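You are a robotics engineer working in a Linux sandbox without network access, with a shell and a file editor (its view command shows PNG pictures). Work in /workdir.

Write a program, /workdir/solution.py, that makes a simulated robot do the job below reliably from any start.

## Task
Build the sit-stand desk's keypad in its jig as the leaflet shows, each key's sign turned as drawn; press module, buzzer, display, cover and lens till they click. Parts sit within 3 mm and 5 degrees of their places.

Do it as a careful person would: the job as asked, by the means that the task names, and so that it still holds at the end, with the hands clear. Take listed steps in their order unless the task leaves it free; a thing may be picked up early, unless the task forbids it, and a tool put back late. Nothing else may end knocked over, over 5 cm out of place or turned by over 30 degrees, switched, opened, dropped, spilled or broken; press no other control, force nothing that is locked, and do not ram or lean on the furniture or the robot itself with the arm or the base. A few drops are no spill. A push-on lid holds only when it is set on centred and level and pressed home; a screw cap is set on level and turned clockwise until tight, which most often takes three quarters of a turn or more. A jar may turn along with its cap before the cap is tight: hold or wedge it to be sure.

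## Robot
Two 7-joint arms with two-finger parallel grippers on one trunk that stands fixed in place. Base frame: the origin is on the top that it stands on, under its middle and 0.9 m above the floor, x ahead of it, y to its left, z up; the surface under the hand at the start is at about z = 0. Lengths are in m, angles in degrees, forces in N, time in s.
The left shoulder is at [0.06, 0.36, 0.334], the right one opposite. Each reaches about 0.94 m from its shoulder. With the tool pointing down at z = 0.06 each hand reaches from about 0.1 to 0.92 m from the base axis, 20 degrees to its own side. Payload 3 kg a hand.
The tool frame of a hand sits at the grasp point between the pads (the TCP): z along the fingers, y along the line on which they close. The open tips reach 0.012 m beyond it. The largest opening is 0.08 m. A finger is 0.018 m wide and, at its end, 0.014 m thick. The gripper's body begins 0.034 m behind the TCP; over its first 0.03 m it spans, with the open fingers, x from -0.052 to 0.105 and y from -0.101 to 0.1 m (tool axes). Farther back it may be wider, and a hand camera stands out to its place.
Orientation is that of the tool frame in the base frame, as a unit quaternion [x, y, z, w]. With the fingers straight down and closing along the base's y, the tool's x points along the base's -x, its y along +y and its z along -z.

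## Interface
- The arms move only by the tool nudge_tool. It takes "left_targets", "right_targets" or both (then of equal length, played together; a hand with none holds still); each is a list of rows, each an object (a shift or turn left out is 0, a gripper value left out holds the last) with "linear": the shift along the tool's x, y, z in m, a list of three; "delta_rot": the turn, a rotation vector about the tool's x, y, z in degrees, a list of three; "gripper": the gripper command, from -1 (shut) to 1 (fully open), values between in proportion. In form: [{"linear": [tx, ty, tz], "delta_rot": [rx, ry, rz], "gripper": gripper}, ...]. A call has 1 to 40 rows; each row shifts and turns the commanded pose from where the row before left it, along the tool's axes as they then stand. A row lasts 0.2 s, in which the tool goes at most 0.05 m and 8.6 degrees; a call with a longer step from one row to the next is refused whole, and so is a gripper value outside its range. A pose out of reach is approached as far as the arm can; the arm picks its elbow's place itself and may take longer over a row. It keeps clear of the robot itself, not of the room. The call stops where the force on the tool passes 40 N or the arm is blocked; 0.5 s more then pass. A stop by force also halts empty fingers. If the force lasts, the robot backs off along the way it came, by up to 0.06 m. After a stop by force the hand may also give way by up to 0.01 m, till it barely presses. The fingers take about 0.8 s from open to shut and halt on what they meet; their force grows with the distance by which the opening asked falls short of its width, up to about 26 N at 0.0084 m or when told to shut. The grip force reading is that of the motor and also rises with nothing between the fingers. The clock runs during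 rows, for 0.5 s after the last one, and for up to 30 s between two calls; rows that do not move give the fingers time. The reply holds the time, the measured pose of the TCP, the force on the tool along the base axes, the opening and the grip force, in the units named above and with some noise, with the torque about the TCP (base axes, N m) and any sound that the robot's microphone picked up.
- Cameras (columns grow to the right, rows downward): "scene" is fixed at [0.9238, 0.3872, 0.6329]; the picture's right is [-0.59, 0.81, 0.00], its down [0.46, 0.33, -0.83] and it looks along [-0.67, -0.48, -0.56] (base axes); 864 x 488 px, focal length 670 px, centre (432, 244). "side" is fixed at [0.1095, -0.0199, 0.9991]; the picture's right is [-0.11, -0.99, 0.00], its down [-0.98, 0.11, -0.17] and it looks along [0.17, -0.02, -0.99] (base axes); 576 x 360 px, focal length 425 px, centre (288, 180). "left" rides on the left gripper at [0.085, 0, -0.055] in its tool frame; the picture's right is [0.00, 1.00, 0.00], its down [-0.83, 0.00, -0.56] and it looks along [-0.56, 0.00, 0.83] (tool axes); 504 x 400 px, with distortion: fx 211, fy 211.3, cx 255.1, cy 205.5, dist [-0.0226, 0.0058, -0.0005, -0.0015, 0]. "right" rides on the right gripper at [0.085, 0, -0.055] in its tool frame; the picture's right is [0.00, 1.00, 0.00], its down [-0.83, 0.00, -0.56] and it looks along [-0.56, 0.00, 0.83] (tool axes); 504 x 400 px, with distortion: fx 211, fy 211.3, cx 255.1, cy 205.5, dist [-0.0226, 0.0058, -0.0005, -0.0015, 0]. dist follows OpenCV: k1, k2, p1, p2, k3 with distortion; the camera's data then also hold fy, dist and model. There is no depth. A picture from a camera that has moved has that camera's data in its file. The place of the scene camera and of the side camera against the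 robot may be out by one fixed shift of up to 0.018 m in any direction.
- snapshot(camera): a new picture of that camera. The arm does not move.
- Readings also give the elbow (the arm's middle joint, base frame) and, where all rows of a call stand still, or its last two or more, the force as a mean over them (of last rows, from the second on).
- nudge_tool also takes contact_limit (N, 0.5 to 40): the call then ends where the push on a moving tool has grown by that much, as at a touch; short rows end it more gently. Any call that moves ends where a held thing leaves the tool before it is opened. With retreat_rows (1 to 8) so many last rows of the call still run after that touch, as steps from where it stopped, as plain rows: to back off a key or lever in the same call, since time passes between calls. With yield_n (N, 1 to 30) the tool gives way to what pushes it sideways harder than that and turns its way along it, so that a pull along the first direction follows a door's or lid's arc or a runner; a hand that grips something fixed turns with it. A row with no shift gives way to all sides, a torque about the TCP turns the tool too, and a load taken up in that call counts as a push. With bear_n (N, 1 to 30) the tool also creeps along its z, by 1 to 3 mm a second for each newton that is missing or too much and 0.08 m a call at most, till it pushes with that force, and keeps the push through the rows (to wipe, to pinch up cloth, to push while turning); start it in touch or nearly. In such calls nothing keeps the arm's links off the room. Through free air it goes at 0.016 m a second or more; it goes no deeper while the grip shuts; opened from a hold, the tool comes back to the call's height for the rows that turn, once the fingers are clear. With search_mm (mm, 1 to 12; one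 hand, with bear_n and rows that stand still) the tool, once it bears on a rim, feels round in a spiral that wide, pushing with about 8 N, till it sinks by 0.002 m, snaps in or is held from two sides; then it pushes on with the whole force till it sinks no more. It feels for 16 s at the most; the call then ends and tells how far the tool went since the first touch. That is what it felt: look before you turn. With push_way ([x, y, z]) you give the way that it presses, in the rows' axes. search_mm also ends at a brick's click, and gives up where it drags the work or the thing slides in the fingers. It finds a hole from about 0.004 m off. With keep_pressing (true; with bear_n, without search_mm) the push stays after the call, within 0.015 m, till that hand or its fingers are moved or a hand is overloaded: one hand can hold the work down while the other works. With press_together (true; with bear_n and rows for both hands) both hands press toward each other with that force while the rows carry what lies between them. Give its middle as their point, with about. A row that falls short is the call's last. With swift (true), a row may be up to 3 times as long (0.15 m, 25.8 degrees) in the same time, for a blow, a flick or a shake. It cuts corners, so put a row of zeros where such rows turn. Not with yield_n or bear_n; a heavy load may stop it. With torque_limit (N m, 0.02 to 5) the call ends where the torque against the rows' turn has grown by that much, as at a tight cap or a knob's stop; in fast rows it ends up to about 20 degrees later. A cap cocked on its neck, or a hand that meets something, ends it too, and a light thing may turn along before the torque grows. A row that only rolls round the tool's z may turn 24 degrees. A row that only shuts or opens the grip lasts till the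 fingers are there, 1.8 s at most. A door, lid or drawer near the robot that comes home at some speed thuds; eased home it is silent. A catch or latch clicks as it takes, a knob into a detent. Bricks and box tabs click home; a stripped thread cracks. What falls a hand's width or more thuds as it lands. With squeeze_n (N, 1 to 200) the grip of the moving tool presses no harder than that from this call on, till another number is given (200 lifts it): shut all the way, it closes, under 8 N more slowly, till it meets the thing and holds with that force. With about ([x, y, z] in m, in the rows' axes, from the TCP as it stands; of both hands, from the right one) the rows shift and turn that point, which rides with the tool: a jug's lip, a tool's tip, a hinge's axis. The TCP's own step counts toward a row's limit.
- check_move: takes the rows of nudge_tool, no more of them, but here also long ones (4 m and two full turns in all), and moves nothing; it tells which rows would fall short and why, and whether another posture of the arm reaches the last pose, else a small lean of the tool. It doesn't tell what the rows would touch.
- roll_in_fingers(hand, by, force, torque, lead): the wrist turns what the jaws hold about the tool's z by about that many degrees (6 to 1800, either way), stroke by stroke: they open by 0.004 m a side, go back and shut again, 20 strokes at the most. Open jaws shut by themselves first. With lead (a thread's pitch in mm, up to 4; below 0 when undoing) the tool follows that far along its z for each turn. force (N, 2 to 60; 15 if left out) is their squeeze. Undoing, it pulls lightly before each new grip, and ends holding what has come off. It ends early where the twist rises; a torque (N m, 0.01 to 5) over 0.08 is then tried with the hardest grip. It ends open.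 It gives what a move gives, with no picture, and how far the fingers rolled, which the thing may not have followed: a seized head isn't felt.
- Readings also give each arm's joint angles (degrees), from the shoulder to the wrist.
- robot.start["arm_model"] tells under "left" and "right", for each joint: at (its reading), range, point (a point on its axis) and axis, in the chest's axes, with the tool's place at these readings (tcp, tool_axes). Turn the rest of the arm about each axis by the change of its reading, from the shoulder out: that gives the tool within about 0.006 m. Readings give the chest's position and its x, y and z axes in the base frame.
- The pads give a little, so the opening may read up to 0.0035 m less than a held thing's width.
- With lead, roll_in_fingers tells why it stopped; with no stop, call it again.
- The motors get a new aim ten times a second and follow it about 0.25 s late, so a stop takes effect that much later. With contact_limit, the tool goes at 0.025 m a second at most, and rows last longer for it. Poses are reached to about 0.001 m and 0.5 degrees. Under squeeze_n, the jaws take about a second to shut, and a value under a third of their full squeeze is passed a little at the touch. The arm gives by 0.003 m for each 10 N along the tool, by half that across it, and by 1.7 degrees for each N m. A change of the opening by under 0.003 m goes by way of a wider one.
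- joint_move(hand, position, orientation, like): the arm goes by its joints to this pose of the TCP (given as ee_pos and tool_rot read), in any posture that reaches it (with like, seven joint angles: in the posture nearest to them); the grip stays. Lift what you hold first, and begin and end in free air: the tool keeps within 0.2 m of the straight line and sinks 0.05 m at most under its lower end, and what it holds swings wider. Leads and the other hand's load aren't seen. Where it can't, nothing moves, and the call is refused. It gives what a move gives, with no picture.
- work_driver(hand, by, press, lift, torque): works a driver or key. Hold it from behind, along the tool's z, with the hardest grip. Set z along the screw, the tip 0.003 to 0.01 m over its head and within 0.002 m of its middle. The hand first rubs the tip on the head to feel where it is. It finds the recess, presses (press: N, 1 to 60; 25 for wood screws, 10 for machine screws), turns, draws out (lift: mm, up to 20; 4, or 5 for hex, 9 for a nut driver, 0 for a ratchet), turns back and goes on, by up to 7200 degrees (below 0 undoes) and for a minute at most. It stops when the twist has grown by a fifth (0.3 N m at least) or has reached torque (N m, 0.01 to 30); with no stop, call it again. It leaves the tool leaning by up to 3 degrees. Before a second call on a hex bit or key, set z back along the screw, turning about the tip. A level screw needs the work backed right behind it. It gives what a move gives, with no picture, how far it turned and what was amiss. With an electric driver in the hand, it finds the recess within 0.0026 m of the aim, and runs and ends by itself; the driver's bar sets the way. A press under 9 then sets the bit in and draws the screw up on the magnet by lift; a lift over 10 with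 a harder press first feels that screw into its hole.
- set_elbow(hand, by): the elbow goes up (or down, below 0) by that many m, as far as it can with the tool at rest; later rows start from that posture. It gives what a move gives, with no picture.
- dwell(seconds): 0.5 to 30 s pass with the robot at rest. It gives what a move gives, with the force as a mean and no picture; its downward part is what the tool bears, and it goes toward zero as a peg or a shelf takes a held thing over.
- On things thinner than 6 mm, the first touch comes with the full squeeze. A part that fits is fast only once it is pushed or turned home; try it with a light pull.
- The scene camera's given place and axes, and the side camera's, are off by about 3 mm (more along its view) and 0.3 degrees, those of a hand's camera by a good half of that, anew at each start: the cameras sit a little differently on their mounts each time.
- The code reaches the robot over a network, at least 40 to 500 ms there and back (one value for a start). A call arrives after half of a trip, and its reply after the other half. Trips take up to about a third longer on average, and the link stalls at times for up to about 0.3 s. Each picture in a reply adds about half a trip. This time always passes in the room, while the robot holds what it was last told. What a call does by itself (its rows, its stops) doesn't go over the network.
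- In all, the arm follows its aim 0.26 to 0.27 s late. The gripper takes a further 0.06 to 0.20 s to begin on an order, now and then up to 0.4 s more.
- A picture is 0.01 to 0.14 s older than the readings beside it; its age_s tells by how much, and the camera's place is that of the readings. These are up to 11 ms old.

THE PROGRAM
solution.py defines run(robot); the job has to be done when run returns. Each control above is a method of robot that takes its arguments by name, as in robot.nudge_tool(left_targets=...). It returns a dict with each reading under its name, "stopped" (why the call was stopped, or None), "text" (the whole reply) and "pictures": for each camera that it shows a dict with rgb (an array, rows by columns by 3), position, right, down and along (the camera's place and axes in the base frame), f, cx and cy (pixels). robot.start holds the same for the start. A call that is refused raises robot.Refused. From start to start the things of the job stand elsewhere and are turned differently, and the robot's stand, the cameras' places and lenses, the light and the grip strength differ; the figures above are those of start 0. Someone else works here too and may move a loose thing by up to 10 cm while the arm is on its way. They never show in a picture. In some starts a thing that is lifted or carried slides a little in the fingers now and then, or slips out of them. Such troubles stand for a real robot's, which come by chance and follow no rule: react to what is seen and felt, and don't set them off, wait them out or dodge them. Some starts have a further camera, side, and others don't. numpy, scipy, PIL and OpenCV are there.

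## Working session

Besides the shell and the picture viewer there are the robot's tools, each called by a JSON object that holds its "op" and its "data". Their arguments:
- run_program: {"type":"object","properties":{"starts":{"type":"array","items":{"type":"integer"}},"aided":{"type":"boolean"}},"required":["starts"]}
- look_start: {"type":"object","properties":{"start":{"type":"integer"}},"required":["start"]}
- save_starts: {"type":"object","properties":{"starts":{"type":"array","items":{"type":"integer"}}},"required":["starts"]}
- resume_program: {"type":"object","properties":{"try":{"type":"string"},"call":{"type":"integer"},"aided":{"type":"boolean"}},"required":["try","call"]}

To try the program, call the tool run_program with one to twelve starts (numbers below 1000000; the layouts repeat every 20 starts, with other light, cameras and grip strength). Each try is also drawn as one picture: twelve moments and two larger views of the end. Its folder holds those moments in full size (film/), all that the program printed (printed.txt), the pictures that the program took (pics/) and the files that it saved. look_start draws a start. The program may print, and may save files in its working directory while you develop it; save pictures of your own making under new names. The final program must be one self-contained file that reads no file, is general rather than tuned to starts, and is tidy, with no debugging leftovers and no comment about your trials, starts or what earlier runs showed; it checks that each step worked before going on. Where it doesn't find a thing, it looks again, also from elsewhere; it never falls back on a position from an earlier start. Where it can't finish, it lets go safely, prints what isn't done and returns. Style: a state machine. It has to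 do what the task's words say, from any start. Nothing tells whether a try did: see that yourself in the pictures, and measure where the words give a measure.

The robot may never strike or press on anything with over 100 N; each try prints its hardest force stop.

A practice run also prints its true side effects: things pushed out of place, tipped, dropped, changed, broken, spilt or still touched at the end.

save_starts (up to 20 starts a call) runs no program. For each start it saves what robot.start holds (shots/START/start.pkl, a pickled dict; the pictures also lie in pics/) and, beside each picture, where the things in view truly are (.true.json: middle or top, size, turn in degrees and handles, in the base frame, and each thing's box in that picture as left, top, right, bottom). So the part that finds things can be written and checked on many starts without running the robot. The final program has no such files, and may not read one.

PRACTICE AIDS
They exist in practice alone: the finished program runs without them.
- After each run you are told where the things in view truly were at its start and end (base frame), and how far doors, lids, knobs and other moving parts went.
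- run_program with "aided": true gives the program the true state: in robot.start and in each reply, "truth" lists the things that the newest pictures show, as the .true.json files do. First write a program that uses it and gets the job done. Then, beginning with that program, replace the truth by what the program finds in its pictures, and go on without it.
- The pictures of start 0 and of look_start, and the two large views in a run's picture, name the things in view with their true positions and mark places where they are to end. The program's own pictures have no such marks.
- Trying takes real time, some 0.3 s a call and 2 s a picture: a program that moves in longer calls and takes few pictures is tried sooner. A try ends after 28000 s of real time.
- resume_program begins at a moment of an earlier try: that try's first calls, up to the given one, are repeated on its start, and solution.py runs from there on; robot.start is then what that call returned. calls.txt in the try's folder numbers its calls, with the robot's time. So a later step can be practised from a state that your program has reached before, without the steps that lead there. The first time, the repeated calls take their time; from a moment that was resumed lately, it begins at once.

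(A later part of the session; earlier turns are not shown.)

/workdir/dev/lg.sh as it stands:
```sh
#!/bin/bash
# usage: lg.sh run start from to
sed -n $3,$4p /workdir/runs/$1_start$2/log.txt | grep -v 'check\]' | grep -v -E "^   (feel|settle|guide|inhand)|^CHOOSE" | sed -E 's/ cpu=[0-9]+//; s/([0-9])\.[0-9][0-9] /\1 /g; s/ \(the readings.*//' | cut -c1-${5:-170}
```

{"op": "run_program", "data": {"starts": [100,102,103,105,107,109,111,112,114,115,117,118], "aided": true}}

```text
start 100: the program ran to its end; ended at 599 s after 450 calls; force stops 0; side effects: none; picture: runs/041_start100/film.png
truly, at the start (base frame, m): circuit board middle [0.43, 0.085, 0.019], turned -90.0 degrees; key dome middle [0.428, -0.05, 0.013], turned -112.0 degrees; key dome middle [0.367, 0.257, 0.013], turned 53.0 degrees; key dome middle [0.262, 0.181, 0.013], turned 91.0 degrees; key dome middle [0.305, 0.059, 0.013], turned -161.0 degrees; key frame middle [0.214, 0.258, 0.013], turned -15.0 degrees; arrow keycap middle [0.327, -0.077, 0.016], turned -171.0 degrees; arrow keycap middle [0.2, -0.346, 0.016], turned -29.0 degrees; sit keycap middle [0.341, -0.143, 0.016], turned 82.0 degrees; stand keycap middle [0.358, -0.005, 0.016], turned 141.0 degrees; radio module middle [0.336, 0.106, 0.013], turned -151.0 degrees; buzzer middle [0.368, 0.151, 0.013], turned -95.0 degrees; height display middle [0.284, 0.107, 0.013], turned -11.0 degrees; keypad cover middle [0.453, -0.18, 0.015], turned 87.0 degrees; display lens middle [0.34, -0.312, 0.019], turned -90.0 degrees; spray bottle trigger middle [0.689, 0.221, 0.225], turned to -0.0 degrees (shut 0.0, open 20.0)
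truly, at the end (base frame, m): circuit board middle [0.25, -0.05, 0.017], turned -90.0 degrees; key dome middle [0.428, -0.05, 0.013], turned -112.0 degrees; key dome middle [0.367, 0.257, 0.013], turned 53.0 degrees; key dome middle [0.262, 0.181, 0.013], turned 91.0 degrees; key dome middle [0.305, 0.059, 0.013], turned -161.0 degrees; key frame middle [0.214, 0.258, 0.013], turned -16.0 degrees; arrow keycap middle [0.327, -0.077, 0.016], turned -171.0 degrees; arrow keycap middle [0.2, -0.346, 0.016], turned -29.0 degrees; sit keycap middle [0.341, -0.143, 0.016], turned 82.0 degrees; stand keycap middle [0.362, -0.006, 0.016], turned 147.0 degrees; radio module middle [0.336, 0.106, 0.013], turned -151.0 degrees; buzzer middle [0.368, 0.151, 0.013], turned -95.0 degrees; height display middle [0.284, 0.107, 0.013], turned -11.0 degrees; keypad cover middle [0.453, -0.18, 0.015], turned 87.0 degrees; display lens middle [0.34, -0.312, 0.019], turned -90.0 degrees; sponge middle [0.43, 0.41, 0.016]
truly, parts that move: spray bottle trigger turns from 0 (shut) to 20 (open) degrees: -0 at the start, -0 to -0 on the way, -0 at the end
circuit board: the fingers met something on the way down
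circuit board: the fingers did not get all the way down
Not done: radio module, buzzer, display, key dome, key dome, key dome, key dome, key frame

start 102: the program ran to its end; ended at 466 s after 327 calls; force stops 0; side effects: none; picture: runs/041_start102/film.png
truly, at the start (base frame, m): circuit board middle [0.38, 0.235, 0.019], turned -90.0 degrees; key dome middle [0.333, 0.448, 0.005], turned 134.0 degrees; key dome middle [0.45, 0.312, 0.005], turned -81.0 degrees; key dome middle [0.149, 0.058, 0.013], turned -95.0 degrees; key dome middle [0.224, 0.349, 0.013], turned -51.0 degrees; key frame middle [0.312, 0.146, 0.013], turned -88.0 degrees; arrow keycap middle [0.433, 0.092, 0.014], turned -77.0 degrees; arrow keycap middle [0.203, -0.136, 0.016], turned -179.0 degrees; sit keycap middle [0.244, -0.158, 0.016], turned 94.0 degrees; stand keycap middle [0.302, -0.054, 0.016], turned -180.0 degrees; radio module middle [0.271, 0.401, 0.013], turned 32.0 degrees; buzzer middle [0.292, 0.285, 0.013], turned 61.0 degrees; height display middle [0.313, 0.337, 0.013], turned 129.0 degrees; keypad cover middle [0.376, -0.137, 0.015], turned -82.0 degrees; display lens middle [0.29, -0.162, 0.019], turned -90.0 degrees; spray bottle trigger middle [0.662, 0.408, 0.225], turned to -0.0 degrees (shut 0.0, open 20.0)
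truly, at the end (base frame, m): circuit board middle [0.2, 0.1, 0.017], turned -90.0 degrees; key dome middle [0.333, 0.448, 0.005], turned 134.0 degrees; key dome middle [0.45, 0.312, 0.005], turned -81.0 degrees; key dome middle [0.149, 0.058, 0.013], turned -95.0 degrees; key dome middle [0.224, 0.349, 0.013], turned -51.0 degrees; key frame middle [0.312, 0.146, 0.013], turned -88.0 degrees; arrow keycap middle [0.433, 0.092, 0.014], turned -77.0 degrees; arrow keycap middle [0.203, -0.136, 0.016], turned -179.0 degrees; sit keycap middle [0.244, -0.158, 0.016], turned 94.0 degrees; stand keycap middle [0.302, -0.054, 0.016], turned -180.0 degrees; radio module middle [0.271, 0.401, 0.013], turned 32.0 degrees; buzzer middle [0.292, 0.285, 0.013], turned 61.0 degrees; height display middle [0.313, 0.337, 0.013], turned 129.0 degrees; keypad cover middle [0.376, -0.137, 0.015], turned -82.0 degrees; display lens middle [0.29, -0.162, 0.019], turned -90.0 degrees; blue microfibre cloth middle [0.559, -0.4, 0.009]
truly, parts that move: spray bottle trigger turns from 0 (shut) to 20 (open) degrees: -0 at the start, -0 to -0 on the way, -0 at the end
Not done: radio module, buzzer, display, key dome, key dome, key dome, key dome, key frame

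start 103: the program ran to its end; ended at 424 s after 359 calls; force stops 0; side effects: none; picture: runs/041_start103/film.png
truly, at the start (base frame, m): circuit board middle [0.43, 0.185, 0.019], turned -90.0 degrees; key dome middle [0.316, 0.346, 0.013], turned 17.0 degrees; key dome middle [0.198, 0.29, 0.013], turned 20.0 degrees; key dome middle [0.358, 0.322, 0.013], turned -6.0 degrees; key dome middle [0.216, 0.203, 0.013], turned -14.0 degrees; key frame middle [0.331, 0.059, 0.013], turned -84.0 degrees; arrow keycap middle [0.359, -0.063, 0.016], turned 19.0 degrees; arrow keycap middle [0.243, -0.186, 0.016], turned -34.0 degrees; sit keycap middle [0.357, -0.156, 0.016], turned 152.0 degrees; stand keycap middle [0.38, -0.301, 0.008], turned 65.0 degrees; radio module middle [0.39, 0.328, 0.013], turned 58.0 degrees; buzzer middle [0.271, 0.321, 0.013], turned -55.0 degrees; height display middle [0.281, 0.191, 0.013], turned 37.0 degrees; keypad cover middle [0.43, -0.085, 0.015], turned -90.0 degrees; display lens middle [0.34, -0.212, 0.019], turned -90.0 degrees; keypad leaflet middle [0.618, -0.021, 0.133], turned -91.0 degrees
truly, at the end (base frame, m): circuit board middle [0.25, 0.05, 0.017], turned -90.0 degrees; key dome middle [0.316, 0.346, 0.013], turned 17.0 degrees; key dome middle [0.198, 0.29, 0.013], turned 20.0 degrees; key dome middle [0.358, 0.322, 0.013], turned -6.0 degrees; key dome middle [0.216, 0.203, 0.013], turned -14.0 degrees; key frame middle [0.355, 0.06, 0.013], turned -90.0 degrees; arrow keycap middle [0.359, -0.063, 0.016], turned 19.0 degrees; arrow keycap middle [0.243, -0.186, 0.016], turned -34.0 degrees; sit keycap middle [0.357, -0.156, 0.016], turned 152.0 degrees; stand keycap middle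 [0.38, -0.301, 0.008], turned 65.0 degrees; radio module middle [0.39, 0.328, 0.013], turned 58.0 degrees; buzzer middle [0.271, 0.321, 0.013], turned -55.0 degrees; height display middle [0.281, 0.191, 0.013], turned 37.0 degrees; keypad cover middle [0.43, -0.085, 0.015], turned -90.0 degrees; display lens middle [0.34, -0.212, 0.019], turned -90.0 degrees; sponge middle [0.43, 0.51, 0.016]
truly, parts that move: spray bottle trigger turns from 0 (shut) to 20 (open) degrees: -0 at the start, -0 to -0 on the way, -0 at the end
Not done: radio module, buzzer, display, key dome, key dome, key dome, key dome, key frame

start 105: the program ran to its end; ended at 432 s after 370 calls; force stops 0; side effects: none; picture: runs/041_start105/film.png
truly, at the start (base frame, m): circuit board middle [0.43, 0.185, 0.019], turned -90.0 degrees; key dome middle [0.204, 0.194, 0.013], turned 24.0 degrees; key dome middle [0.389, 0.358, 0.013], turned 143.0 degrees; key dome middle [0.334, 0.373, 0.008], turned 176.0 degrees; key dome middle [0.487, 0.233, 0.005], turned -4.0 degrees; key frame middle [0.342, 0.106, 0.013], turned -72.0 degrees; arrow keycap middle [0.344, -0.034, 0.016], turned -127.0 degrees; arrow keycap middle [0.276, -0.185, 0.016], turned 10.0 degrees; sit keycap middle [0.222, -0.268, 0.014], turned 72.0 degrees; stand keycap middle [0.305, -0.308, 0.008], turned -161.0 degrees; radio module middle [0.488, 0.201, 0.005], turned 59.0 degrees; buzzer middle [0.34, 0.24, 0.013], turned 48.0 degrees; height display middle [0.4, 0.315, 0.013], turned -175.0 degrees; keypad cover middle [0.44, -0.148, 0.015], turned -100.0 degrees; display lens middle [0.34, -0.212, 0.019], turned -90.0 degrees; spray bottle trigger middle [0.703, 0.368, 0.225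], turned to -0.0 degrees (shut 0.0, open 20.0)
truly, at the end (base frame, m): circuit board middle [0.251, 0.049, 0.017], turned -90.0 degrees; key dome middle [0.204, 0.194, 0.013], turned 24.0 degrees; key dome middle [0.389, 0.358, 0.013], turned 143.0 degrees; key dome middle [0.334, 0.373, 0.008], turned 176.0 degrees; key dome middle [0.487, 0.233, 0.005], turned -4.0 degrees; key frame middle [0.342, 0.106, 0.013], turned -72.0 degrees; arrow keycap middle [0.344, -0.034, 0.016], turned -127.0 degrees; arrow keycap middle [0.276, -0.185, 0.016], turned 10.0 degrees; sit keycap middle [0.222, -0.269, 0.014], turned 73.0 degrees; stand keycap middle [0.305, -0.308, 0.008], turned -161.0 degrees; radio module middle [0.488, 0.201, 0.005], turned 59.0 degrees; buzzer middle [0.34, 0.24, 0.013], turned 48.0 degrees; height display middle [0.4, 0.315, 0.013], turned -175.0 degrees; keypad cover middle [0.44, -0.148, 0.015], turned -100.0 degrees; display lens middle [0.34, -0.212, 0.019], turned -90.0 degrees; sponge middle [0.43, 0.51, 0.016]
truly, parts that move: spray bottle trigger turns from 0 (shut) to 20 (open) degrees: -0 at the start, -0 to -0 on the way, -0 at the end
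circuit board: stopped in row 2 (right hand): the force on the tool changed by as much as 
Not done: radio module, buzzer, display, key dome, key dome, key dome, key dome, key frame

start 107: the program ran to its end; ended at 336 s after 261 calls; force stops 0; side effects: none; picture: runs/041_start107/film.png
truly, at the start (base frame, m): circuit board middle [0.43, 0.185, 0.019], turned -90.0 degrees; key dome middle [0.3, 0.326, 0.013], turned -1.0 degrees; key dome middle [0.23, 0.3, 0.013], turned 38.0 degrees; key dome middle [0.335, -0.039, 0.013], turned -34.0 degrees; key dome middle [0.186, 0.233, 0.008], turned 90.0 degrees; key frame middle [0.354, 0.171, 0.013], turned -90.0 degrees; arrow keycap middle [0.252, -0.313, 0.008], turned 136.0 degrees; arrow keycap middle [0.216, -0.266, 0.015], turned 161.0 degrees; sit keycap middle [0.26, -0.195, 0.016], turned 103.0 degrees; stand keycap middle [0.365, -0.123, 0.016], turned -40.0 degrees; radio module middle [0.267, 0.351, 0.013], turned 152.0 degrees; buzzer middle [0.355, 0.293, 0.013], turned 45.0 degrees; height display middle [0.339, 0.378, 0.009], turned 19.0 degrees; keypad cover middle [0.43, -0.085, 0.015], turned -90.0 degrees; display lens middle [0.34, -0.212, 0.019], turned -90.0 degrees; spray bottle trigger middle [0.707, 0.34, 0.225], turned to -0.0 degrees (shut 0.0, open 20.0)
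truly, at the end (base frame, m): circuit board middle [0.25, 0.05, 0.017], turned -90.0 degrees; key dome middle [0.3, 0.326, 0.013], turned -1.0 degrees; key dome middle [0.23, 0.3, 0.013], turned 38.0 degrees; key dome middle [0.335, -0.039, 0.013], turned -34.0 degrees; key dome middle [0.186, 0.233, 0.008], turned 90.0 degrees; key frame middle [0.354, 0.171, 0.013], turned -90.0 degrees; arrow keycap middle [0.252, -0.313, 0.008], turned 136.0 degrees; arrow keycap middle [0.216, -0.266, 0.015], turned 161.0 degrees; sit keycap middle [0.26, -0.195, 0.016], turned 103.0 degrees; stand keycap middle [0.365, -0.123, 0.016], turned -40.0 degrees; radio module middle [0.267, 0.351, 0.013], turned 152.0 degrees; buzzer middle [0.355, 0.293, 0.013], turned 45.0 degrees; height display middle [0.34, 0.378, 0.009], turned 19.0 degrees; keypad cover middle [0.43, -0.085, 0.015], turned -90.0 degrees; display lens middle [0.34, -0.212, 0.019], turned -90.0 degrees; blue microfibre cloth middle [0.609, -0.45, 0.009]
truly, parts that move: spray bottle trigger turns from 0 (shut) to 20 (open) degrees: -0 at the start, -0 to -0 on the way, -0 at the end
Not done: radio module, buzzer, display, key dome, key dome, key dome, key dome, key frame

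start 109: the program ran to its end; ended at 532 s after 406 calls; force stops 0; side effects: none; picture: runs/041_start109/film.png
truly, at the start (base frame, m): circuit board middle [0.43, 0.185, 0.019], turned -90.0 degrees; key dome middle [0.255, 0.424, 0.005], turned 177.0 degrees; key dome middle [0.236, 0.326, 0.013], turned 95.0 degrees; key dome middle [0.263, 0.245, 0.013], turned -157.0 degrees; key dome middle [0.316, 0.213, 0.013], turned 83.0 degrees; key frame middle [0.34, 0.085, 0.013], turned -90.0 degrees; arrow keycap middle [0.26, -0.368, 0.008], turned 107.0 degrees; arrow keycap middle [0.234, -0.236, 0.016], turned 12.0 degrees; sit keycap middle [0.315, -0.026, 0.016], turned 101.0 degrees; stand keycap middle [0.28, -0.211, 0.016], turned 26.0 degrees; radio module middle [0.391, 0.322, 0.013], turned -148.0 degrees; buzzer middle [0.502, 0.267, 0.005], turned 118.0 degrees; height display middle [0.339, 0.353, 0.013], turned -133.0 degrees; keypad cover middle [0.43, -0.085, 0.015], turned -90.0 degrees; display lens middle [0.34, -0.212, 0.019], turned -90.0 degrees; spray bottle trigger middle [0.693, 0.392, 0.225], turned to -0.0 degrees (shut 0.0, open 20.0)
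truly, at the end (base frame, m): circuit board middle [0.25, 0.051, 0.017], turned -90.0 degrees; key dome middle [0.255, 0.424, 0.005], turned 177.0 degrees; key dome middle [0.236, 0.326, 0.013], turned 95.0 degrees; key dome middle [0.263, 0.245, 0.013], turned -157.0 degrees; key dome middle [0.316, 0.213, 0.013], turned 82.0 degrees; key frame middle [0.34, 0.085, 0.013], turned -90.0 degrees; arrow keycap middle [0.26, -0.368, 0.008], turned 107.0 degrees; arrow keycap middle [0.234, -0.236, 0.016], turned 11.0 degrees; sit keycap middle [0.339, -0.099, 0.016], turned -180.0 degrees; stand keycap middle [0.28, -0.211, 0.016], turned 26.0 degrees; radio module middle [0.391, 0.322, 0.013], turned -148.0 degrees; buzzer middle [0.502, 0.267, 0.005], turned 118.0 degrees; height display middle [0.339, 0.353, 0.013], turned -133.0 degrees; keypad cover middle [0.43, -0.085, 0.015], turned -90.0 degrees; display lens middle [0.34, -0.212, 0.019], turned -90.0 degrees; sponge middle [0.43, 0.51, 0.016]
truly, parts that move: spray bottle trigger turns from 0 (shut) to 20 (open) degrees: -0 at the start, -0 to -0 on the way, -0 at the end
circuit board: it does not go in
circuit board: it does not go in
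Not done: radio module, buzzer, display, key dome, key dome, key dome, key dome, key frame

start 111: the program ran to its end; ended at 690 s after 465 calls; force stops 0; side effects: none; picture: runs/041_start111/film.png
truly, at the start (base frame, m): circuit board middle [0.43, 0.085, 0.019], turned -90.0 degrees; key dome middle [0.222, 0.204, 0.013], turned 178.0 degrees; key dome middle [0.343, -0.106, 0.013], turned -127.0 degrees; key dome middle [0.406, -0.051, 0.013], turned 105.0 degrees; key dome middle [0.359, 0.122, 0.013], turned -64.0 degrees; key frame middle [0.34, -0.015, 0.013], turned -90.0 degrees; arrow keycap middle [0.293, -0.321, 0.016], turned 91.0 degrees; arrow keycap middle [0.188, -0.312, 0.014], turned -19.0 degrees; sit keycap middle [0.414, -0.32, 0.016], turned -157.0 degrees; stand keycap middle [0.301, -0.226, 0.016], turned -166.0 degrees; radio module middle [0.229, 0.239, 0.013], turned 162.0 degrees; buzzer middle [0.306, 0.146, 0.013], turned -77.0 degrees; height display middle [0.22, 0.329, 0.005], turned -18.0 degrees; keypad cover middle [0.43, -0.185, 0.015], turned -90.0 degrees; display lens middle [0.34, -0.312, 0.019], turned -90.0 degrees; spray bottle trigger middle [0.684, 0.307, 0.225], turned to -0.0 degrees (shut 0.0, open 20.0)
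truly, at the end (base frame, m): circuit board middle [0.251, -0.049, 0.017], turned -90.0 degrees; key dome middle [0.222, 0.204, 0.013], turned 178.0 degrees; key dome middle [0.343, -0.106, 0.013], turned -127.0 degrees; key dome middle [0.406, -0.051, 0.013], turned 105.0 degrees; key dome middle [0.359, 0.122, 0.013], turned -64.0 degrees; key frame middle [0.335, 0.016, 0.013], turned -90.0 degrees; arrow keycap middle [0.293, -0.321, 0.016], turned 91.0 degrees; arrow keycap middle [0.188, -0.312, 0.014], turned -19.0 degrees; sit keycap middle [0.414, -0.32, 0.016], turned -157.0 degrees; stand keycap middle [0.301, -0.226, 0.016], turned -166.0 degrees; radio module middle [0.229, 0.239, 0.013], turned 162.0 degrees; buzzer middle [0.306, 0.146, 0.013], turned -77.0 degrees; height display middle [0.22, 0.329, 0.005], turned -18.0 degrees; keypad cover middle [0.43, -0.185, 0.015], turned -90.0 degrees; display lens middle [0.34, -0.312, 0.019], turned -90.0 degrees; sponge middle [0.43, 0.41, 0.016]
truly, parts that move: spray bottle trigger turns from 0 (shut) to 20 (open) degrees: -0 at the start, -0 to -0 on the way, -0 at the end
Not done: radio module, buzzer, display, key dome, key dome, key dome, key dome, key frame

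start 112: the program ran to its end; ended at 324 s after 263 calls; force stops 0; side effects: none; picture: runs/041_start112/film.png
truly, at the start (base frame, m): circuit board middle [0.43, 0.085, 0.019], turned -90.0 degrees; key dome middle [0.33, 0.23, 0.013], turned 30.0 degrees; key dome middle [0.417, 0.219, 0.013], turned -25.0 degrees; key dome middle [0.259, 0.237, 0.013], turned 26.0 degrees; key dome middle [0.196, 0.14, 0.013], turned -117.0 degrees; key frame middle [0.338, -0.075, 0.013], turned -96.0 degrees; arrow keycap middle [0.27, -0.32, 0.016], turned -93.0 degrees; arrow keycap middle [0.405, -0.05, 0.016], turned -92.0 degrees; sit keycap middle [0.353, -0.246, 0.016], turned -176.0 degrees; stand keycap middle [0.371, -0.175, 0.016], turned 32.0 degrees; radio module middle [0.313, 0.266, 0.005], turned -179.0 degrees; buzzer middle [0.483, -0.013, 0.005], turned -75.0 degrees; height display middle [0.337, 0.046, 0.013], turned -49.0 degrees; keypad cover middle [0.448, -0.255, 0.015], turned -91.0 degrees; display lens middle [0.34, -0.312, 0.019], turned -90.0 degrees; spray bottle trigger middle [0.723, 0.271, 0.225], turned to -0.0 degrees (shut 0.0, open 20.0)
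truly, at the end (base frame, m): circuit board middle [0.251, -0.051, 0.017], turned -90.0 degrees; key dome middle [0.33, 0.23, 0.013], turned 30.0 degrees; key dome middle [0.417, 0.219, 0.013], turned -25.0 degrees; key dome middle [0.259, 0.237, 0.013], turned 26.0 degrees; key dome middle [0.196, 0.14, 0.013], turned -117.0 degrees; key frame middle [0.338, -0.075, 0.013], turned -96.0 degrees; arrow keycap middle [0.27, -0.32, 0.016], turned -93.0 degrees; arrow keycap middle [0.405, -0.05, 0.016], turned -92.0 degrees; sit keycap middle [0.353, -0.246, 0.016], turned -176.0 degrees; stand keycap middle [0.371, -0.175, 0.016], turned 32.0 degrees; radio module middle [0.313, 0.266, 0.005], turned -179.0 degrees; buzzer middle [0.483, -0.013, 0.005], turned -75.0 degrees; height display middle [0.337, 0.046, 0.013], turned -49.0 degrees; keypad cover middle [0.448, -0.255, 0.015], turned -91.0 degrees; display lens middle [0.34, -0.312, 0.019], turned -90.0 degrees; sponge middle [0.43, 0.41, 0.016]
truly, parts that move: spray bottle trigger turns from 0 (shut) to 20 (open) degrees: -0 at the start, -0 to -0 on the way, -0 at the end
Not done: radio module, buzzer, display, key dome, key dome, key dome, key dome, key frame

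start 114: the program ran to its end; ended at 513 s after 410 calls; force stops 0; side effects: none; picture: runs/041_start114/film.png
truly, at the start (base frame, m): circuit board middle [0.43, 0.185, 0.019], turned -90.0 degrees; key dome middle [0.258, 0.354, 0.013], turned -173.0 degrees; key dome middle [0.32, 0.267, 0.013], turned -135.0 degrees; key dome middle [0.318, 0.33, 0.013], turned -74.0 degrees; key dome middle [0.183, 0.196, 0.008], turned 86.0 degrees; key frame middle [0.34, 0.085, 0.013], turned -90.0 degrees; arrow keycap middle [0.311, -0.096, 0.016], turned -90.0 degrees; arrow keycap middle [0.204, -0.226, 0.016], turned -164.0 degrees; sit keycap middle [0.433, -0.22, 0.016], turned 8.0 degrees; stand keycap middle [0.335, -0.298, 0.008], turned -53.0 degrees; radio module middle [0.421, 0.336, 0.013], turned 165.0 degrees; buzzer middle [0.217, 0.293, 0.013], turned -20.0 degrees; height display middle [0.3, 0.417, 0.005], turned -21.0 degrees; keypad cover middle [0.43, -0.085, 0.015], turned -90.0 degrees; display lens middle [0.34, -0.212, 0.019], turned -90.0 degrees; spray bottle trigger middle [0.67, 0.356, 0.225], turned to -0.0 degrees (shut 0.0, open 20.0)
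truly, at the end (base frame, m): circuit board middle [0.25, 0.051, 0.017], turned -90.0 degrees; key dome middle [0.258, 0.354, 0.013], turned -173.0 degrees; key dome middle [0.32, 0.267, 0.013], turned -135.0 degrees; key dome middle [0.318, 0.33, 0.013], turned -74.0 degrees; key dome middle [0.183, 0.196, 0.008], turned 86.0 degrees; key frame middle [0.34, 0.085, 0.013], turned -90.0 degrees; arrow keycap middle [0.311, -0.096, 0.016], turned -90.0 degrees; arrow keycap middle [0.204, -0.226, 0.016], turned -164.0 degrees; sit keycap middle [0.433, -0.22, 0.016], turned 8.0 degrees; stand keycap middle [0.335, -0.298, 0.008], turned -53.0 degrees; radio module middle [0.421, 0.336, 0.013], turned 165.0 degrees; height display middle [0.3, 0.417, 0.005], turned -21.0 degrees; keypad cover middle [0.43, -0.085, 0.015], turned -90.0 degrees; display lens middle [0.34, -0.212, 0.019], turned -90.0 degrees; sponge middle [0.43, 0.51, 0.016]; blue microfibre cloth middle [0.609, -0.45, 0.009]
truly, parts that move: spray bottle trigger turns from 0 (shut) to 20 (open) degrees: -0 at the start, -0 to -0 on the way, -0 at the end
Not done: radio module, buzzer, display, key dome, key dome, key dome, key dome, key frame

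start 115: the program ran to its end; ended at 297 s after 232 calls; force stops 0; side effects: none; picture: runs/041_start115/film.png
truly, at the start (base frame, m): circuit board middle [0.43, 0.085, 0.019], turned -90.0 degrees; key dome middle [0.21, 0.203, 0.013], turned 146.0 degrees; key dome middle [0.293, 0.102, 0.013], turned -85.0 degrees; key dome middle [0.247, -0.183, 0.013], turned -77.0 degrees; key dome middle [0.271, 0.232, 0.013], turned -113.0 degrees; key frame middle [0.34, -0.015, 0.013], turned -90.0 degrees; arrow keycap middle [0.189, -0.205, 0.014], turned 96.0 degrees; arrow keycap middle [0.31, -0.111, 0.016], turned -94.0 degrees; sit keycap middle [0.273, -0.32, 0.016], turned -75.0 degrees; stand keycap middle [0.329, -0.163, 0.016], turned -23.0 degrees; radio module middle [0.364, 0.255, 0.013], turned -112.0 degrees; buzzer middle [0.485, -0.039, 0.005], turned -45.0 degrees; height display middle [0.263, 0.325, 0.005], turned -11.0 degrees; keypad cover middle [0.43, -0.185, 0.015], turned -90.0 degrees; display lens middle [0.34, -0.312, 0.019], turned -90.0 degrees; spray bottle trigger middle [0.716, 0.231, 0.225], turned to -0.0 degrees (shut 0.0, open 20.0)
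truly, at the end (base frame, m): circuit board middle [0.25, -0.051, 0.017], turned -90.0 degrees; key dome middle [0.21, 0.203, 0.013], turned 146.0 degrees; key dome middle [0.293, 0.102, 0.013], turned -85.0 degrees; key dome middle [0.247, -0.183, 0.013], turned -77.0 degrees; key dome middle [0.271, 0.232, 0.013], turned -113.0 degrees; key frame middle [0.34, -0.015, 0.013], turned -90.0 degrees; arrow keycap middle [0.189, -0.205, 0.014], turned 96.0 degrees; arrow keycap middle [0.31, -0.111, 0.016], turned -94.0 degrees; sit keycap middle [0.273, -0.32, 0.016], turned -75.0 degrees; stand keycap middle [0.329, -0.163, 0.016], turned -23.0 degrees; radio module middle [0.364, 0.255, 0.013], turned -112.0 degrees; height display middle [0.263, 0.325, 0.005], turned -11.0 degrees; keypad cover middle [0.43, -0.185, 0.015], turned -90.0 degrees; display lens middle [0.34, -0.312, 0.019], turned -90.0 degrees; sponge middle [0.43, 0.41, 0.016]; blue microfibre cloth middle [0.609, -0.55, 0.009]
truly, parts that move: spray bottle trigger turns from 0 (shut) to 20 (open) degrees: -0 at the start, -0 to -0 on the way, -0 at the end
Not done: radio module, buzzer, display, key dome, key dome, key dome, key dome, key frame

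start 117: the program ran to its end; ended at 325 s after 263 calls; force stops 0; side effects: none; picture: runs/041_start117/film.png
truly, at the start (base frame, m): circuit board middle [0.43, 0.085, 0.019], turned -90.0 degrees; key dome middle [0.183, 0.011, 0.008], turned -94.0 degrees; key dome middle [0.176, -0.112, 0.005], turned 49.0 degrees; key dome middle [0.195, 0.287, 0.005], turned 136.0 degrees; key dome middle [0.393, 0.258, 0.013], turned -63.0 degrees; key frame middle [0.34, -0.015, 0.013], turned -90.0 degrees; arrow keycap middle [0.305, -0.241, 0.016], turned 60.0 degrees; arrow keycap middle [0.21, -0.296, 0.016], turned -23.0 degrees; sit keycap middle [0.202, -0.347, 0.016], turned 16.0 degrees; stand keycap middle [0.219, -0.227, 0.016], turned -123.0 degrees; radio module middle [0.485, -0.025, 0.005], turned -85.0 degrees; buzzer middle [0.201, 0.05, 0.013], turned -83.0 degrees; height display middle [0.205, 0.159, 0.013], turned -58.0 degrees; keypad cover middle [0.43, -0.185, 0.015], turned -90.0 degrees; display lens middle [0.34, -0.312, 0.019], turned -90.0 degrees; spray bottle trigger middle [0.667, 0.262, 0.225], turned to -0.0 degrees (shut 0.0, open 20.0)
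truly, at the end (base frame, m): circuit board middle [0.251, -0.05, 0.017], turned -90.0 degrees; key dome middle [0.183, 0.011, 0.008], turned -94.0 degrees; key dome middle [0.176, -0.112, 0.005], turned 49.0 degrees; key dome middle [0.195, 0.287, 0.005], turned 136.0 degrees; key dome middle [0.393, 0.258, 0.013], turned -63.0 degrees; key frame middle [0.34, -0.015, 0.013], turned -90.0 degrees; arrow keycap middle [0.305, -0.241, 0.016], turned 60.0 degrees; arrow keycap middle [0.21, -0.296, 0.016], turned -23.0 degrees; sit keycap middle [0.202, -0.347, 0.016], turned 16.0 degrees; stand keycap middle [0.219, -0.227, 0.016], turned -123.0 degrees; radio module middle [0.485, -0.025, 0.005], turned -85.0 degrees; buzzer middle [0.201, 0.05, 0.013], turned -83.0 degrees; height display middle [0.205, 0.159, 0.013], turned -58.0 degrees; keypad cover middle [0.43, -0.185, 0.015], turned -90.0 degrees; display lens middle [0.34, -0.312, 0.019], turned -90.0 degrees; sponge middle [0.43, 0.41, 0.016]
truly, parts that move: spray bottle trigger turns from 0 (shut) to 20 (open) degrees: -0 at the start, -0 to -0 on the way, -0 at the end
Not done: radio module, buzzer, display, key dome, key dome, key dome, key dome, key frame

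start 118: the program ran to its end; ended at 301 s after 276 calls; force stops 0; side effects: none; picture: runs/041_start118/film.png
truly, at the start (base frame, m): circuit board middle [0.43, 0.185, 0.019], turned -90.0 degrees; key dome middle [0.256, 0.261, 0.013], turned -127.0 degrees; key dome middle [0.345, 0.369, 0.008], turned 0.0 degrees; key dome middle [0.483, 0.195, 0.005], turned -166.0 degrees; key dome middle [0.381, 0.189, 0.013], turned -159.0 degrees; key frame middle [0.34, 0.085, 0.013], turned -90.0 degrees; arrow keycap middle [0.305, -0.093, 0.016], turned -63.0 degrees; arrow keycap middle [0.359, -0.15, 0.016], turned -92.0 degrees; sit keycap middle [0.281, -0.192, 0.016], turned -34.0 degrees; stand keycap middle [0.22, -0.162, 0.016], turned -108.0 degrees; radio module middle [0.202, 0.31, 0.013], turned 69.0 degrees; buzzer middle [0.252, 0.347, 0.013], turned -79.0 degrees; height display middle [0.315, 0.239, 0.013], turned 16.0 degrees; keypad cover middle [0.442, -0.056, 0.015], turned 79.0 degrees; display lens middle [0.34, -0.212, 0.019], turned -90.0 degrees; spray bottle trigger middle [0.709, 0.37, 0.225], turned to -0.0 degrees (shut 0.0, open 20.0)
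truly, at the end (base frame, m): circuit board middle [0.25, 0.051, 0.017], turned -90.0 degrees; key dome middle [0.256, 0.261, 0.013], turned -127.0 degrees; key dome middle [0.345, 0.369, 0.008], turned 0.0 degrees; key dome middle [0.318, 0.196, 0.013], turned -70.0 degrees; key frame middle [0.34, 0.085, 0.013], turned -90.0 degrees; arrow keycap middle [0.305, -0.093, 0.016], turned -63.0 degrees; arrow keycap middle [0.359, -0.15, 0.016], turned -92.0 degrees; sit keycap middle [0.281, -0.192, 0.016], turned -34.0 degrees; stand keycap middle [0.22, -0.162, 0.016], turned -108.0 degrees; radio module middle [0.202, 0.31, 0.013], turned 69.0 degrees; buzzer middle [0.252, 0.347, 0.013], turned -79.0 degrees; height display middle [0.315, 0.239, 0.013], turned 16.0 degrees; keypad cover middle [0.442, -0.056, 0.015], turned 79.0 degrees; display lens middle [0.34, -0.212, 0.019], turned -90.0 degrees; sponge middle [0.43, 0.51, 0.016]; blue microfibre cloth middle [0.609, -0.45, 0.009]
truly, parts that move: spray bottle trigger turns from 0 (shut) to 20 (open) degrees: -0 at the start, -0 to -0 on the way, -0 at the end
Not done: radio module, buzzer, display, key dome, key dome, key dome, key dome, key frame
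```

```bash
cd /workdir; for s in 100 102 103 105 109 111 114; do echo "== $s"; dev/lg.sh 041 $s 30 200 130 | grep -E "INJECT|plan.*shift|closed|PRINT|found|placed|nudge" | grep -v "DROP\|Not done" | sed 's/circuit board/B/g' | uniq; done; cat /tmp/s40.err; tail -1 /tmp/s40.txt
```

```text
== 100
   closed 49.1
   INJECT 5 8 [('B', [0.345, 0.028, 0.025], -90.0, 4)]
   found B 345 28 24 -2 -2 -90 0.88
   found stand key 318 -26 41 1 85 17 0.54
   plan right stand key shift cost 1.8 open 33 grasp 334 -30 54 13 44 8.10
   found stand key 368 19 43 -0 -111 -179 0.49
   plan right stand key shift cost 5.7 open 40 grasp 359 19 46 -0 -26 -0.10
   closed 49.1
   INJECT 4 6 [('B', [0.308, -0.004, 0.025], -91.0, 2)]
   found B 306 -62 25 -1 0 88 0.86
   found key dome 397 21 24 -89 0 -0 0.73
   found stand key 282 56 29 -0 89 -89 0.52
   plan right B shift cost 0.5 open 32 grasp 306 -49 38 -1 0 88.99
   plan right stand key shift cost 1.9 open 40 grasp 294 56 40 -0 26 -179.37
   plan right B shift cost 0.4 open 64 grasp 307 -3 29 0 0 89.01
   found stand key 310 85 29 0 -67 90 0.69
   found key dome 407 23 22 -107 -0 0 0.61
   plan right stand key shift cost 1.4 open 40 grasp 302 85 39 0 -30 -179.82
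   plan right B shift cost 0.4 open 64 grasp 307 -3 29 0 0 88.99
   plan right B shift cost 0.3 open 64 grasp 307 -4 29 0 0 89.01
PRINT B: the fingers met something on the way down
   plan right B shift cost -0.7 open 64 grasp 307 -4 33 0 0 88.93
   plan right B shift cost -1.0 open 32 grasp 307 -15 37 -1 0 88.93
   closed 19.9
   [340 nudge] stopped in row 3 (right hand): the held thing left the tool; the commanded pose is now the measured one
PRINT B: stopped in row 3 (right hand): the held thing left the tool; the commanded pose is now the measured one
   found B 321 -3 23 -2 -0 -103 0.86
   found stand key 311 60 38 21 87 -103 0.53
   plan right stand key shift cost 1.7 open 40 grasp 320 58 44 6 25 166.06
   found key dome 362 244 30 159 -4 -3 0.63
   plan right B shift cost 0.4 open 64 grasp 321 -3 29 -0 -0 76.59
   plan right B shift cost -1.3 open 64 grasp 321 -3 29 -0 -0 76.60
PRINT B: the fingers did not get all the way down
   plan right B shift cost 0.4 open 32 grasp 318 -14 37 -2 -0 76.58
   plan right B shift cost -1.1 open 32 grasp 318 -14 37 -2 -0 76.64
   closed 19.7
   closed 48.7
   placed B -0 -0 -0 -0 0 0 0 2
== 102
   closed 49.2
   INJECT 6 8 [('B', [0.276, 0.163, 0.018], -88.0, 17)]
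   found B 276 162 16 0 -17 -87 0.92
   plan right B shift cost 0.6 open 28 grasp 273 150 29 0 -17 92.22
   plan right B shift cost -1.0 open 28 grasp 273 150 29 0 -17 92.16
   closed 19.8
   [177 nudge] stopped in row 3 (right hand): the held thing left the tool; the commanded pose is now the measured one
PRINT B: stopped in row 3 (right hand): the held thing left the tool; the commanded pose is now the measured one
   found B 275 163 16 0 -11 -97 0.92
   plan right B shift cost 1.0 open 32 grasp 275 184 31 0 -11 82.23
   plan right B shift cost -0.6 open 32 grasp 275 184 31 0 -11 82.21
   closed 19.9
   [215 nudge] stopped in row 7 (right hand): the held thing left the tool; the commanded pose is now the measured one
PRINT B: stopped in row 7 (right hand): the held thing left the tool; the commanded pose is now the measured one
   found B 330 208 19 0 -0 -86 0.93
   closed 48.9
   INJECT 4 7 [('B', [0.282, 0.168, 0.019], -88.0, 21)]
   found B 282 168 17 1 -21 -87 0.96
   plan right B shift cost 1.0 open 28 grasp 276 189 30 1 -21 92.30
   plan right B shift cost -0.6 open 28 grasp 276 190 30 0 -20 92.33
   closed 19.9
   [279 nudge] stopped in row 7 (right hand): the held thing left the tool; the commanded pose is now the measured one
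PRINT B: stopped in row 7 (right hand): the held thing left the tool; the commanded pose is now the measured one
   found B 369 235 18 0 2 -104 0.95
   closed 49.2
   placed B -0 -0 -0 0 0 0 0 2
== 103
   closed 49.6
   INJECT 8 8 [('B', [0.255, 0.062, 0.025], -89.0, 18)]
   found B 256 62 23 0 -18 -88 0.92
   plan right key frame shift cost 0.3 open 53 grasp 331 59 22 0 -0 95.98
   plan right key frame shift cost -1.3 open 53 grasp 331 59 22 0 -0 96.00
   closed 45.7
   [180 nudge] stopped in row 1 (right hand): the held thing left the tool; the commanded pose is now the measured one
PRINT B: stopped in row 1 (right hand): the held thing left the tool; the commanded pose is now the measured one
   found key frame 331 59 8 0 0 95 0.78
   plan right key frame shift cost 0.3 open 53 grasp 331 59 22 -0 0 95.82
   plan right key frame shift cost -1.3 open 53 grasp 331 59 22 0 -0 95.77
   closed 45.9
   plan right B shift cost 0.5 open 28 grasp 251 50 36 0 -18 91.13
   plan right B shift cost -1.1 open 28 grasp 251 50 36 1 -17 91.07
   closed 20.0
   [237 nudge] stopped in row 4 (right hand): the held thing left the tool; the commanded pose is now the measured one
PRINT B: stopped in row 4 (right hand): the held thing left the tool; the commanded pose is now the measured one
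   found B 279 62 23 -4 21 -70 0.89
   plan right B shift cost 0.6 open 32 grasp 288 52 35 -4 21 109.47
   plan right B shift cost -1.0 open 32 grasp 288 51 35 -4 21 109.38
   closed 20.0
   closed 49.5
   INJECT 5 8 [('B', [0.353, 0.13, 0.021], -97.0, 6)]
   found B 353 129 19 -6 0 -96 0.81
   closed 49.4
   placed B -0 0 0 0 0 0 0 2
== 105
   closed 49.9
   INJECT 6 8 [('B', [0.333, 0.113, 0.021], -90.0, 0)]
   found B 332 113 19 0 0 -89 0.86
   plan right B shift cost 0.6 open 32 grasp 332 101 33 0 0 90.52
   plan right B shift cost -1.0 open 32 grasp 332 101 33 0 0 90.63
   closed 19.9
   closed 49.6
   INJECT 6 8 [('B', [0.316, 0.101, 0.021], -85.0, 12)]
   found B 316 101 19 4 -12 -84 0.89
   plan right B shift cost 0.5 open 28 grasp 314 88 32 4 -12 95.19
   plan right B shift cost -1.0 open 28 grasp 314 88 32 4 -11 95.20
   closed 20.0
   [248 nudge] stopped in row 3 (right hand): the held thing left the tool; the commanded pose is now the measured one
PRINT B: stopped in row 3 (right hand): the held thing left the tool; the commanded pose is now the measured one
   found B 313 105 19 3 -10 -86 0.91
   plan right B shift cost 0.9 open 28 grasp 309 126 34 3 -10 93.45
   plan right B shift cost -0.7 open 28 grasp 309 126 33 3 -10 93.48
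   closed 20.0
PRINT B: stopped in row 2 (right hand): the force on the tool changed by as much as was asked; the commanded pose now 
   found B 314 106 19 3 -9 -90 0.85
   plan right B shift cost 1.6 open 28 grasp 311 93 32 3 -9 137.84
   plan right B shift cost -0.0 open 28 grasp 312 93 32 3 -9 137.97
   closed 19.4
   closed 49.2
   placed B 0 0 -0 -0 0 0 0 2
== 109
   closed 49.5
   INJECT 8 8 []
   found B 416 175 16 0 -0 -90 0.86
   closed 49.1
   INJECT 7 8 [('B', [0.287, 0.079, 0.024], -89.0, 11)]
   found B 286 20 26 -3 10 90 0.90
   plan right B shift cost 0.5 open 32 grasp 288 33 39 -3 10 90.24
   plan right B shift cost 0.1 open 32 grasp 289 33 39 -4 10 90.19
   closed 19.8
   [219 nudge] stopped in row 1 (right hand): the held thing left the tool; the commanded pose is now the measured one
PRINT B: stopped in row 1 (right hand): the held thing left the tool; the commanded pose is now the measured one
   found B 284 77 20 1 25 -95 0.91
   plan right sit key shift cost 0.5 open 36 grasp 314 -25 27 0 0 11.33
   plan right sit key shift cost -1.2 open 36 grasp 315 -25 27 -0 -0 10.90
   closed 21.1
   plan right B shift cost 1.7 open 32 grasp 290 65 33 1 25 132.87
   plan right B shift cost 1.7 open 28 grasp 292 64 32 1 25 37.96
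   plan right B shift cost 0.1 open 28 grasp 292 64 32 1 26 38.02
   closed 19.3
   closed 49.2
   [324 nudge] the right tool went since the first touch: [-0.0029, -0.0002, -0.0002]
PRINT B: it does not go in
   [340 nudge] the right tool went since the first touch: [-0.001, 0.0028, -0.0002]
PRINT B: it does not go in
   closed 49.5
   placed B -0 -0 -0 0 0 -0 0 2
== 111
   closed 49.5
   INJECT 4 8 [('B', [0.399, 0.063, 0.018], -91.0, 18)]
   found B 399 62 17 0 -17 -90 0.92
   plan left B shift cost 0.5 open 32 grasp 395 50 30 0 -17 -90.64
   plan left B shift cost -1.1 open 28 grasp 395 50 29 0 -17 -90.44
   closed 19.7
   closed 48.7
   INJECT 7 8 [('B', [0.293, -0.016, 0.025], -89.0, 9)]
   found B 292 -15 24 0 9 -89 0.88
   plan left B shift cost 0.6 open 28 grasp 295 -27 37 0 9 -89.12
   found display 329 -27 29 -35 172 112 0.53
   plan left B shift cost 2.7 open 28 grasp 295 -61 37 0 9 -137.34
   found key frame 335 14 8 0 -0 90 0.63
   plan left B shift cost 0.6 open 28 grasp 294 -27 37 -0 9 -89.14
   closed 19.3
   [352 nudge] stopped in row 1 (left hand): the held thing left the tool; the commanded pose is now the measured one
PRINT B: stopped in row 1 (left hand): the held thing left the tool; the commanded pose is now the measured one
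   found B 306 -19 19 0 -4 -100 0.82
   plan left B shift cost 0.5 open 32 grasp 303 -31 33 0 -4 -100.34
   plan left B shift cost -1.1 open 32 grasp 303 -31 33 0 -4 -100.26
   closed 19.9
   [383 nudge] stopped in row 3 (left hand): the held thing left the tool; the commanded pose is now the measured one
PRINT B: stopped in row 3 (left hand): the held thing left the tool; the commanded pose is now the measured one
   found B 302 -1 19 -0 -2 23 0.85
   plan left B shift cost 0.6 open 32 grasp 312 3 34 -0 -2 -156.92
   plan left B shift cost -1.1 open 32 grasp 312 3 33 -0 -2 -156.89
   closed 19.4
   [417 nudge] stopped in row 3 (left hand): the held thing left the tool; the commanded pose is now the measured one
PRINT B: stopped in row 3 (left hand): the held thing left the tool; the commanded pose is now the measured one
   found B 302 4 19 0 -1 9 0.88
   closed 48.8
   placed B -0 0 -0 -0 0 -0 0 2
== 114
   closed 49.3
   INJECT 8 8 [('B', [0.254, 0.057, 0.025], -87.0, 17)]
   found B 253 57 24 1 -16 -87 0.55
   plan right B shift cost 0.5 open 32 grasp 250 45 37 1 -16 92.75
   plan right B shift cost -1.1 open 28 grasp 250 45 36 1 -16 92.40
   closed 19.7
   [181 nudge] stopped in row 3 (right hand): the held thing left the tool; the commanded pose is now the measured one
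PRINT B: stopped in row 3 (right hand): the held thing left the tool; the commanded pose is now the measured one
   found B 262 55 25 -1 -22 -95 0.91
   plan right B shift cost 0.8 open 28 grasp 259 78 38 -1 -22 84.37
   plan right B shift cost -0.7 open 28 grasp 259 77 38 -1 -22 84.20
   closed 19.8
   [215 nudge] stopped in row 6 (right hand): the held thing left the tool; the commanded pose is now the measured one
PRINT B: stopped in row 6 (right hand): the held thing left the tool; the commanded pose is now the measured one
   found B 324 93 19 0 0 -78 0.91
   plan right B shift cost 0.6 open 32 grasp 327 82 33 0 0 101.94
   plan right B shift cost -1.0 open 32 grasp 327 82 33 0 0 101.91
   closed 20.1
   closed 49.5
   INJECT 5 8 [('B', [0.319, 0.103, 0.021], -84.0, 0)]
   found B 318 103 19 0 -0 -84 0.87
   plan right B shift cost 0.5 open 32 grasp 319 91 33 0 -0 95.56
   plan right B shift cost -1.0 open 32 grasp 319 91 33 0 0 95.44
   closed 19.9
   [320 nudge] stopped in row 3 (right hand): the held thing left the tool; the commanded pose is now the measured one
PRINT B: stopped in row 3 (right hand): the held thing left the tool; the commanded pose is now the measured one
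   found B 322 101 19 0 0 -97 0.90
   plan right B shift cost 0.5 open 32 grasp 320 89 33 0 0 82.13
   plan right B shift cost -1.0 open 32 grasp 320 89 33 0 0 82.15
   closed 19.6
   closed 49.4
   placed B -0 -0 -0 -0 0 -0 0 2
multiprocessing.pool.RemoteTraceback: 
"""
Traceback (most recent call last):
  File "/workdir/dev/srch.py", line 14, in job
    t0=time.time(); b.search(V); ba,_=bench_at(d,end)
                    ~~~~~~~~^^^
  File "/tmp/libsrc.py", line 1087, in search
    if guess.kind in self.missing() and self.is_credible(guess, layer, best_views(guess.centre, views)):
                                        ~~~~~~~~~~~~~~~~^^^^^^^^^^^^^^^^^^^^^^^^^^^^^^^^^^^^^^^^^^^^^^^
  File "/tmp/libsrc.py", line 1067, in is_credible
    if layer and guess.kind not in HOLLOW and any(other.shows_through(guess, views) for other in others):
                                              ~~~^^^^^^^^^^^^^^^^^^^^^^^^^^^^^^^^^^^^^^^^^^^^^^^^^^^^^^^
  File "/tmp/libsrc.py", line 1067, in <genexpr>
    if layer and guess.kind not in HOLLOW and any(other.shows_through(guess, views) for other in others):
                                                  ~~~~~~~~~~~~~~~~~~~^^^^^^^^^^^^^^
  File "/tmp/libsrc.py", line 642, in shows_through
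    whole, rest = (slide(self.kind.shape, self.pose, views, 1.5 * MM, blocks) for blocks in ([], other.blocks(-MM)))
    ^^^^^^^^^^^
  File "/tmp/libsrc.py", line 642, in <genexpr>
    whole, rest = (slide(self.kind.shape, self.pose, views, 1.5 * MM, blocks) for blocks in ([], other.blocks(-MM)))
                   ~~~~~^^^^^^^^^^^^^^^^^^^^^^^^^^^^^^^^^^^^^^^^^^^^^^^^^^^^^
  File "/tmp/libsrc.py", line 537, in slide
    step = min(np.linalg.norm(view.eye - centre) / view.focal[0] for view in views)
ValueError: min() iterable argument is empty
"""

The above exception was the direct cause of the following exception:

Traceback (most recent call last):
  File "/workdir/dev/srch.py", line 22, in <module>
    for r in p.imap(job,D): r and print(r,file=f)
             ~~~~~~^^^^^^^
ValueError: min() iterable argument is empty
```

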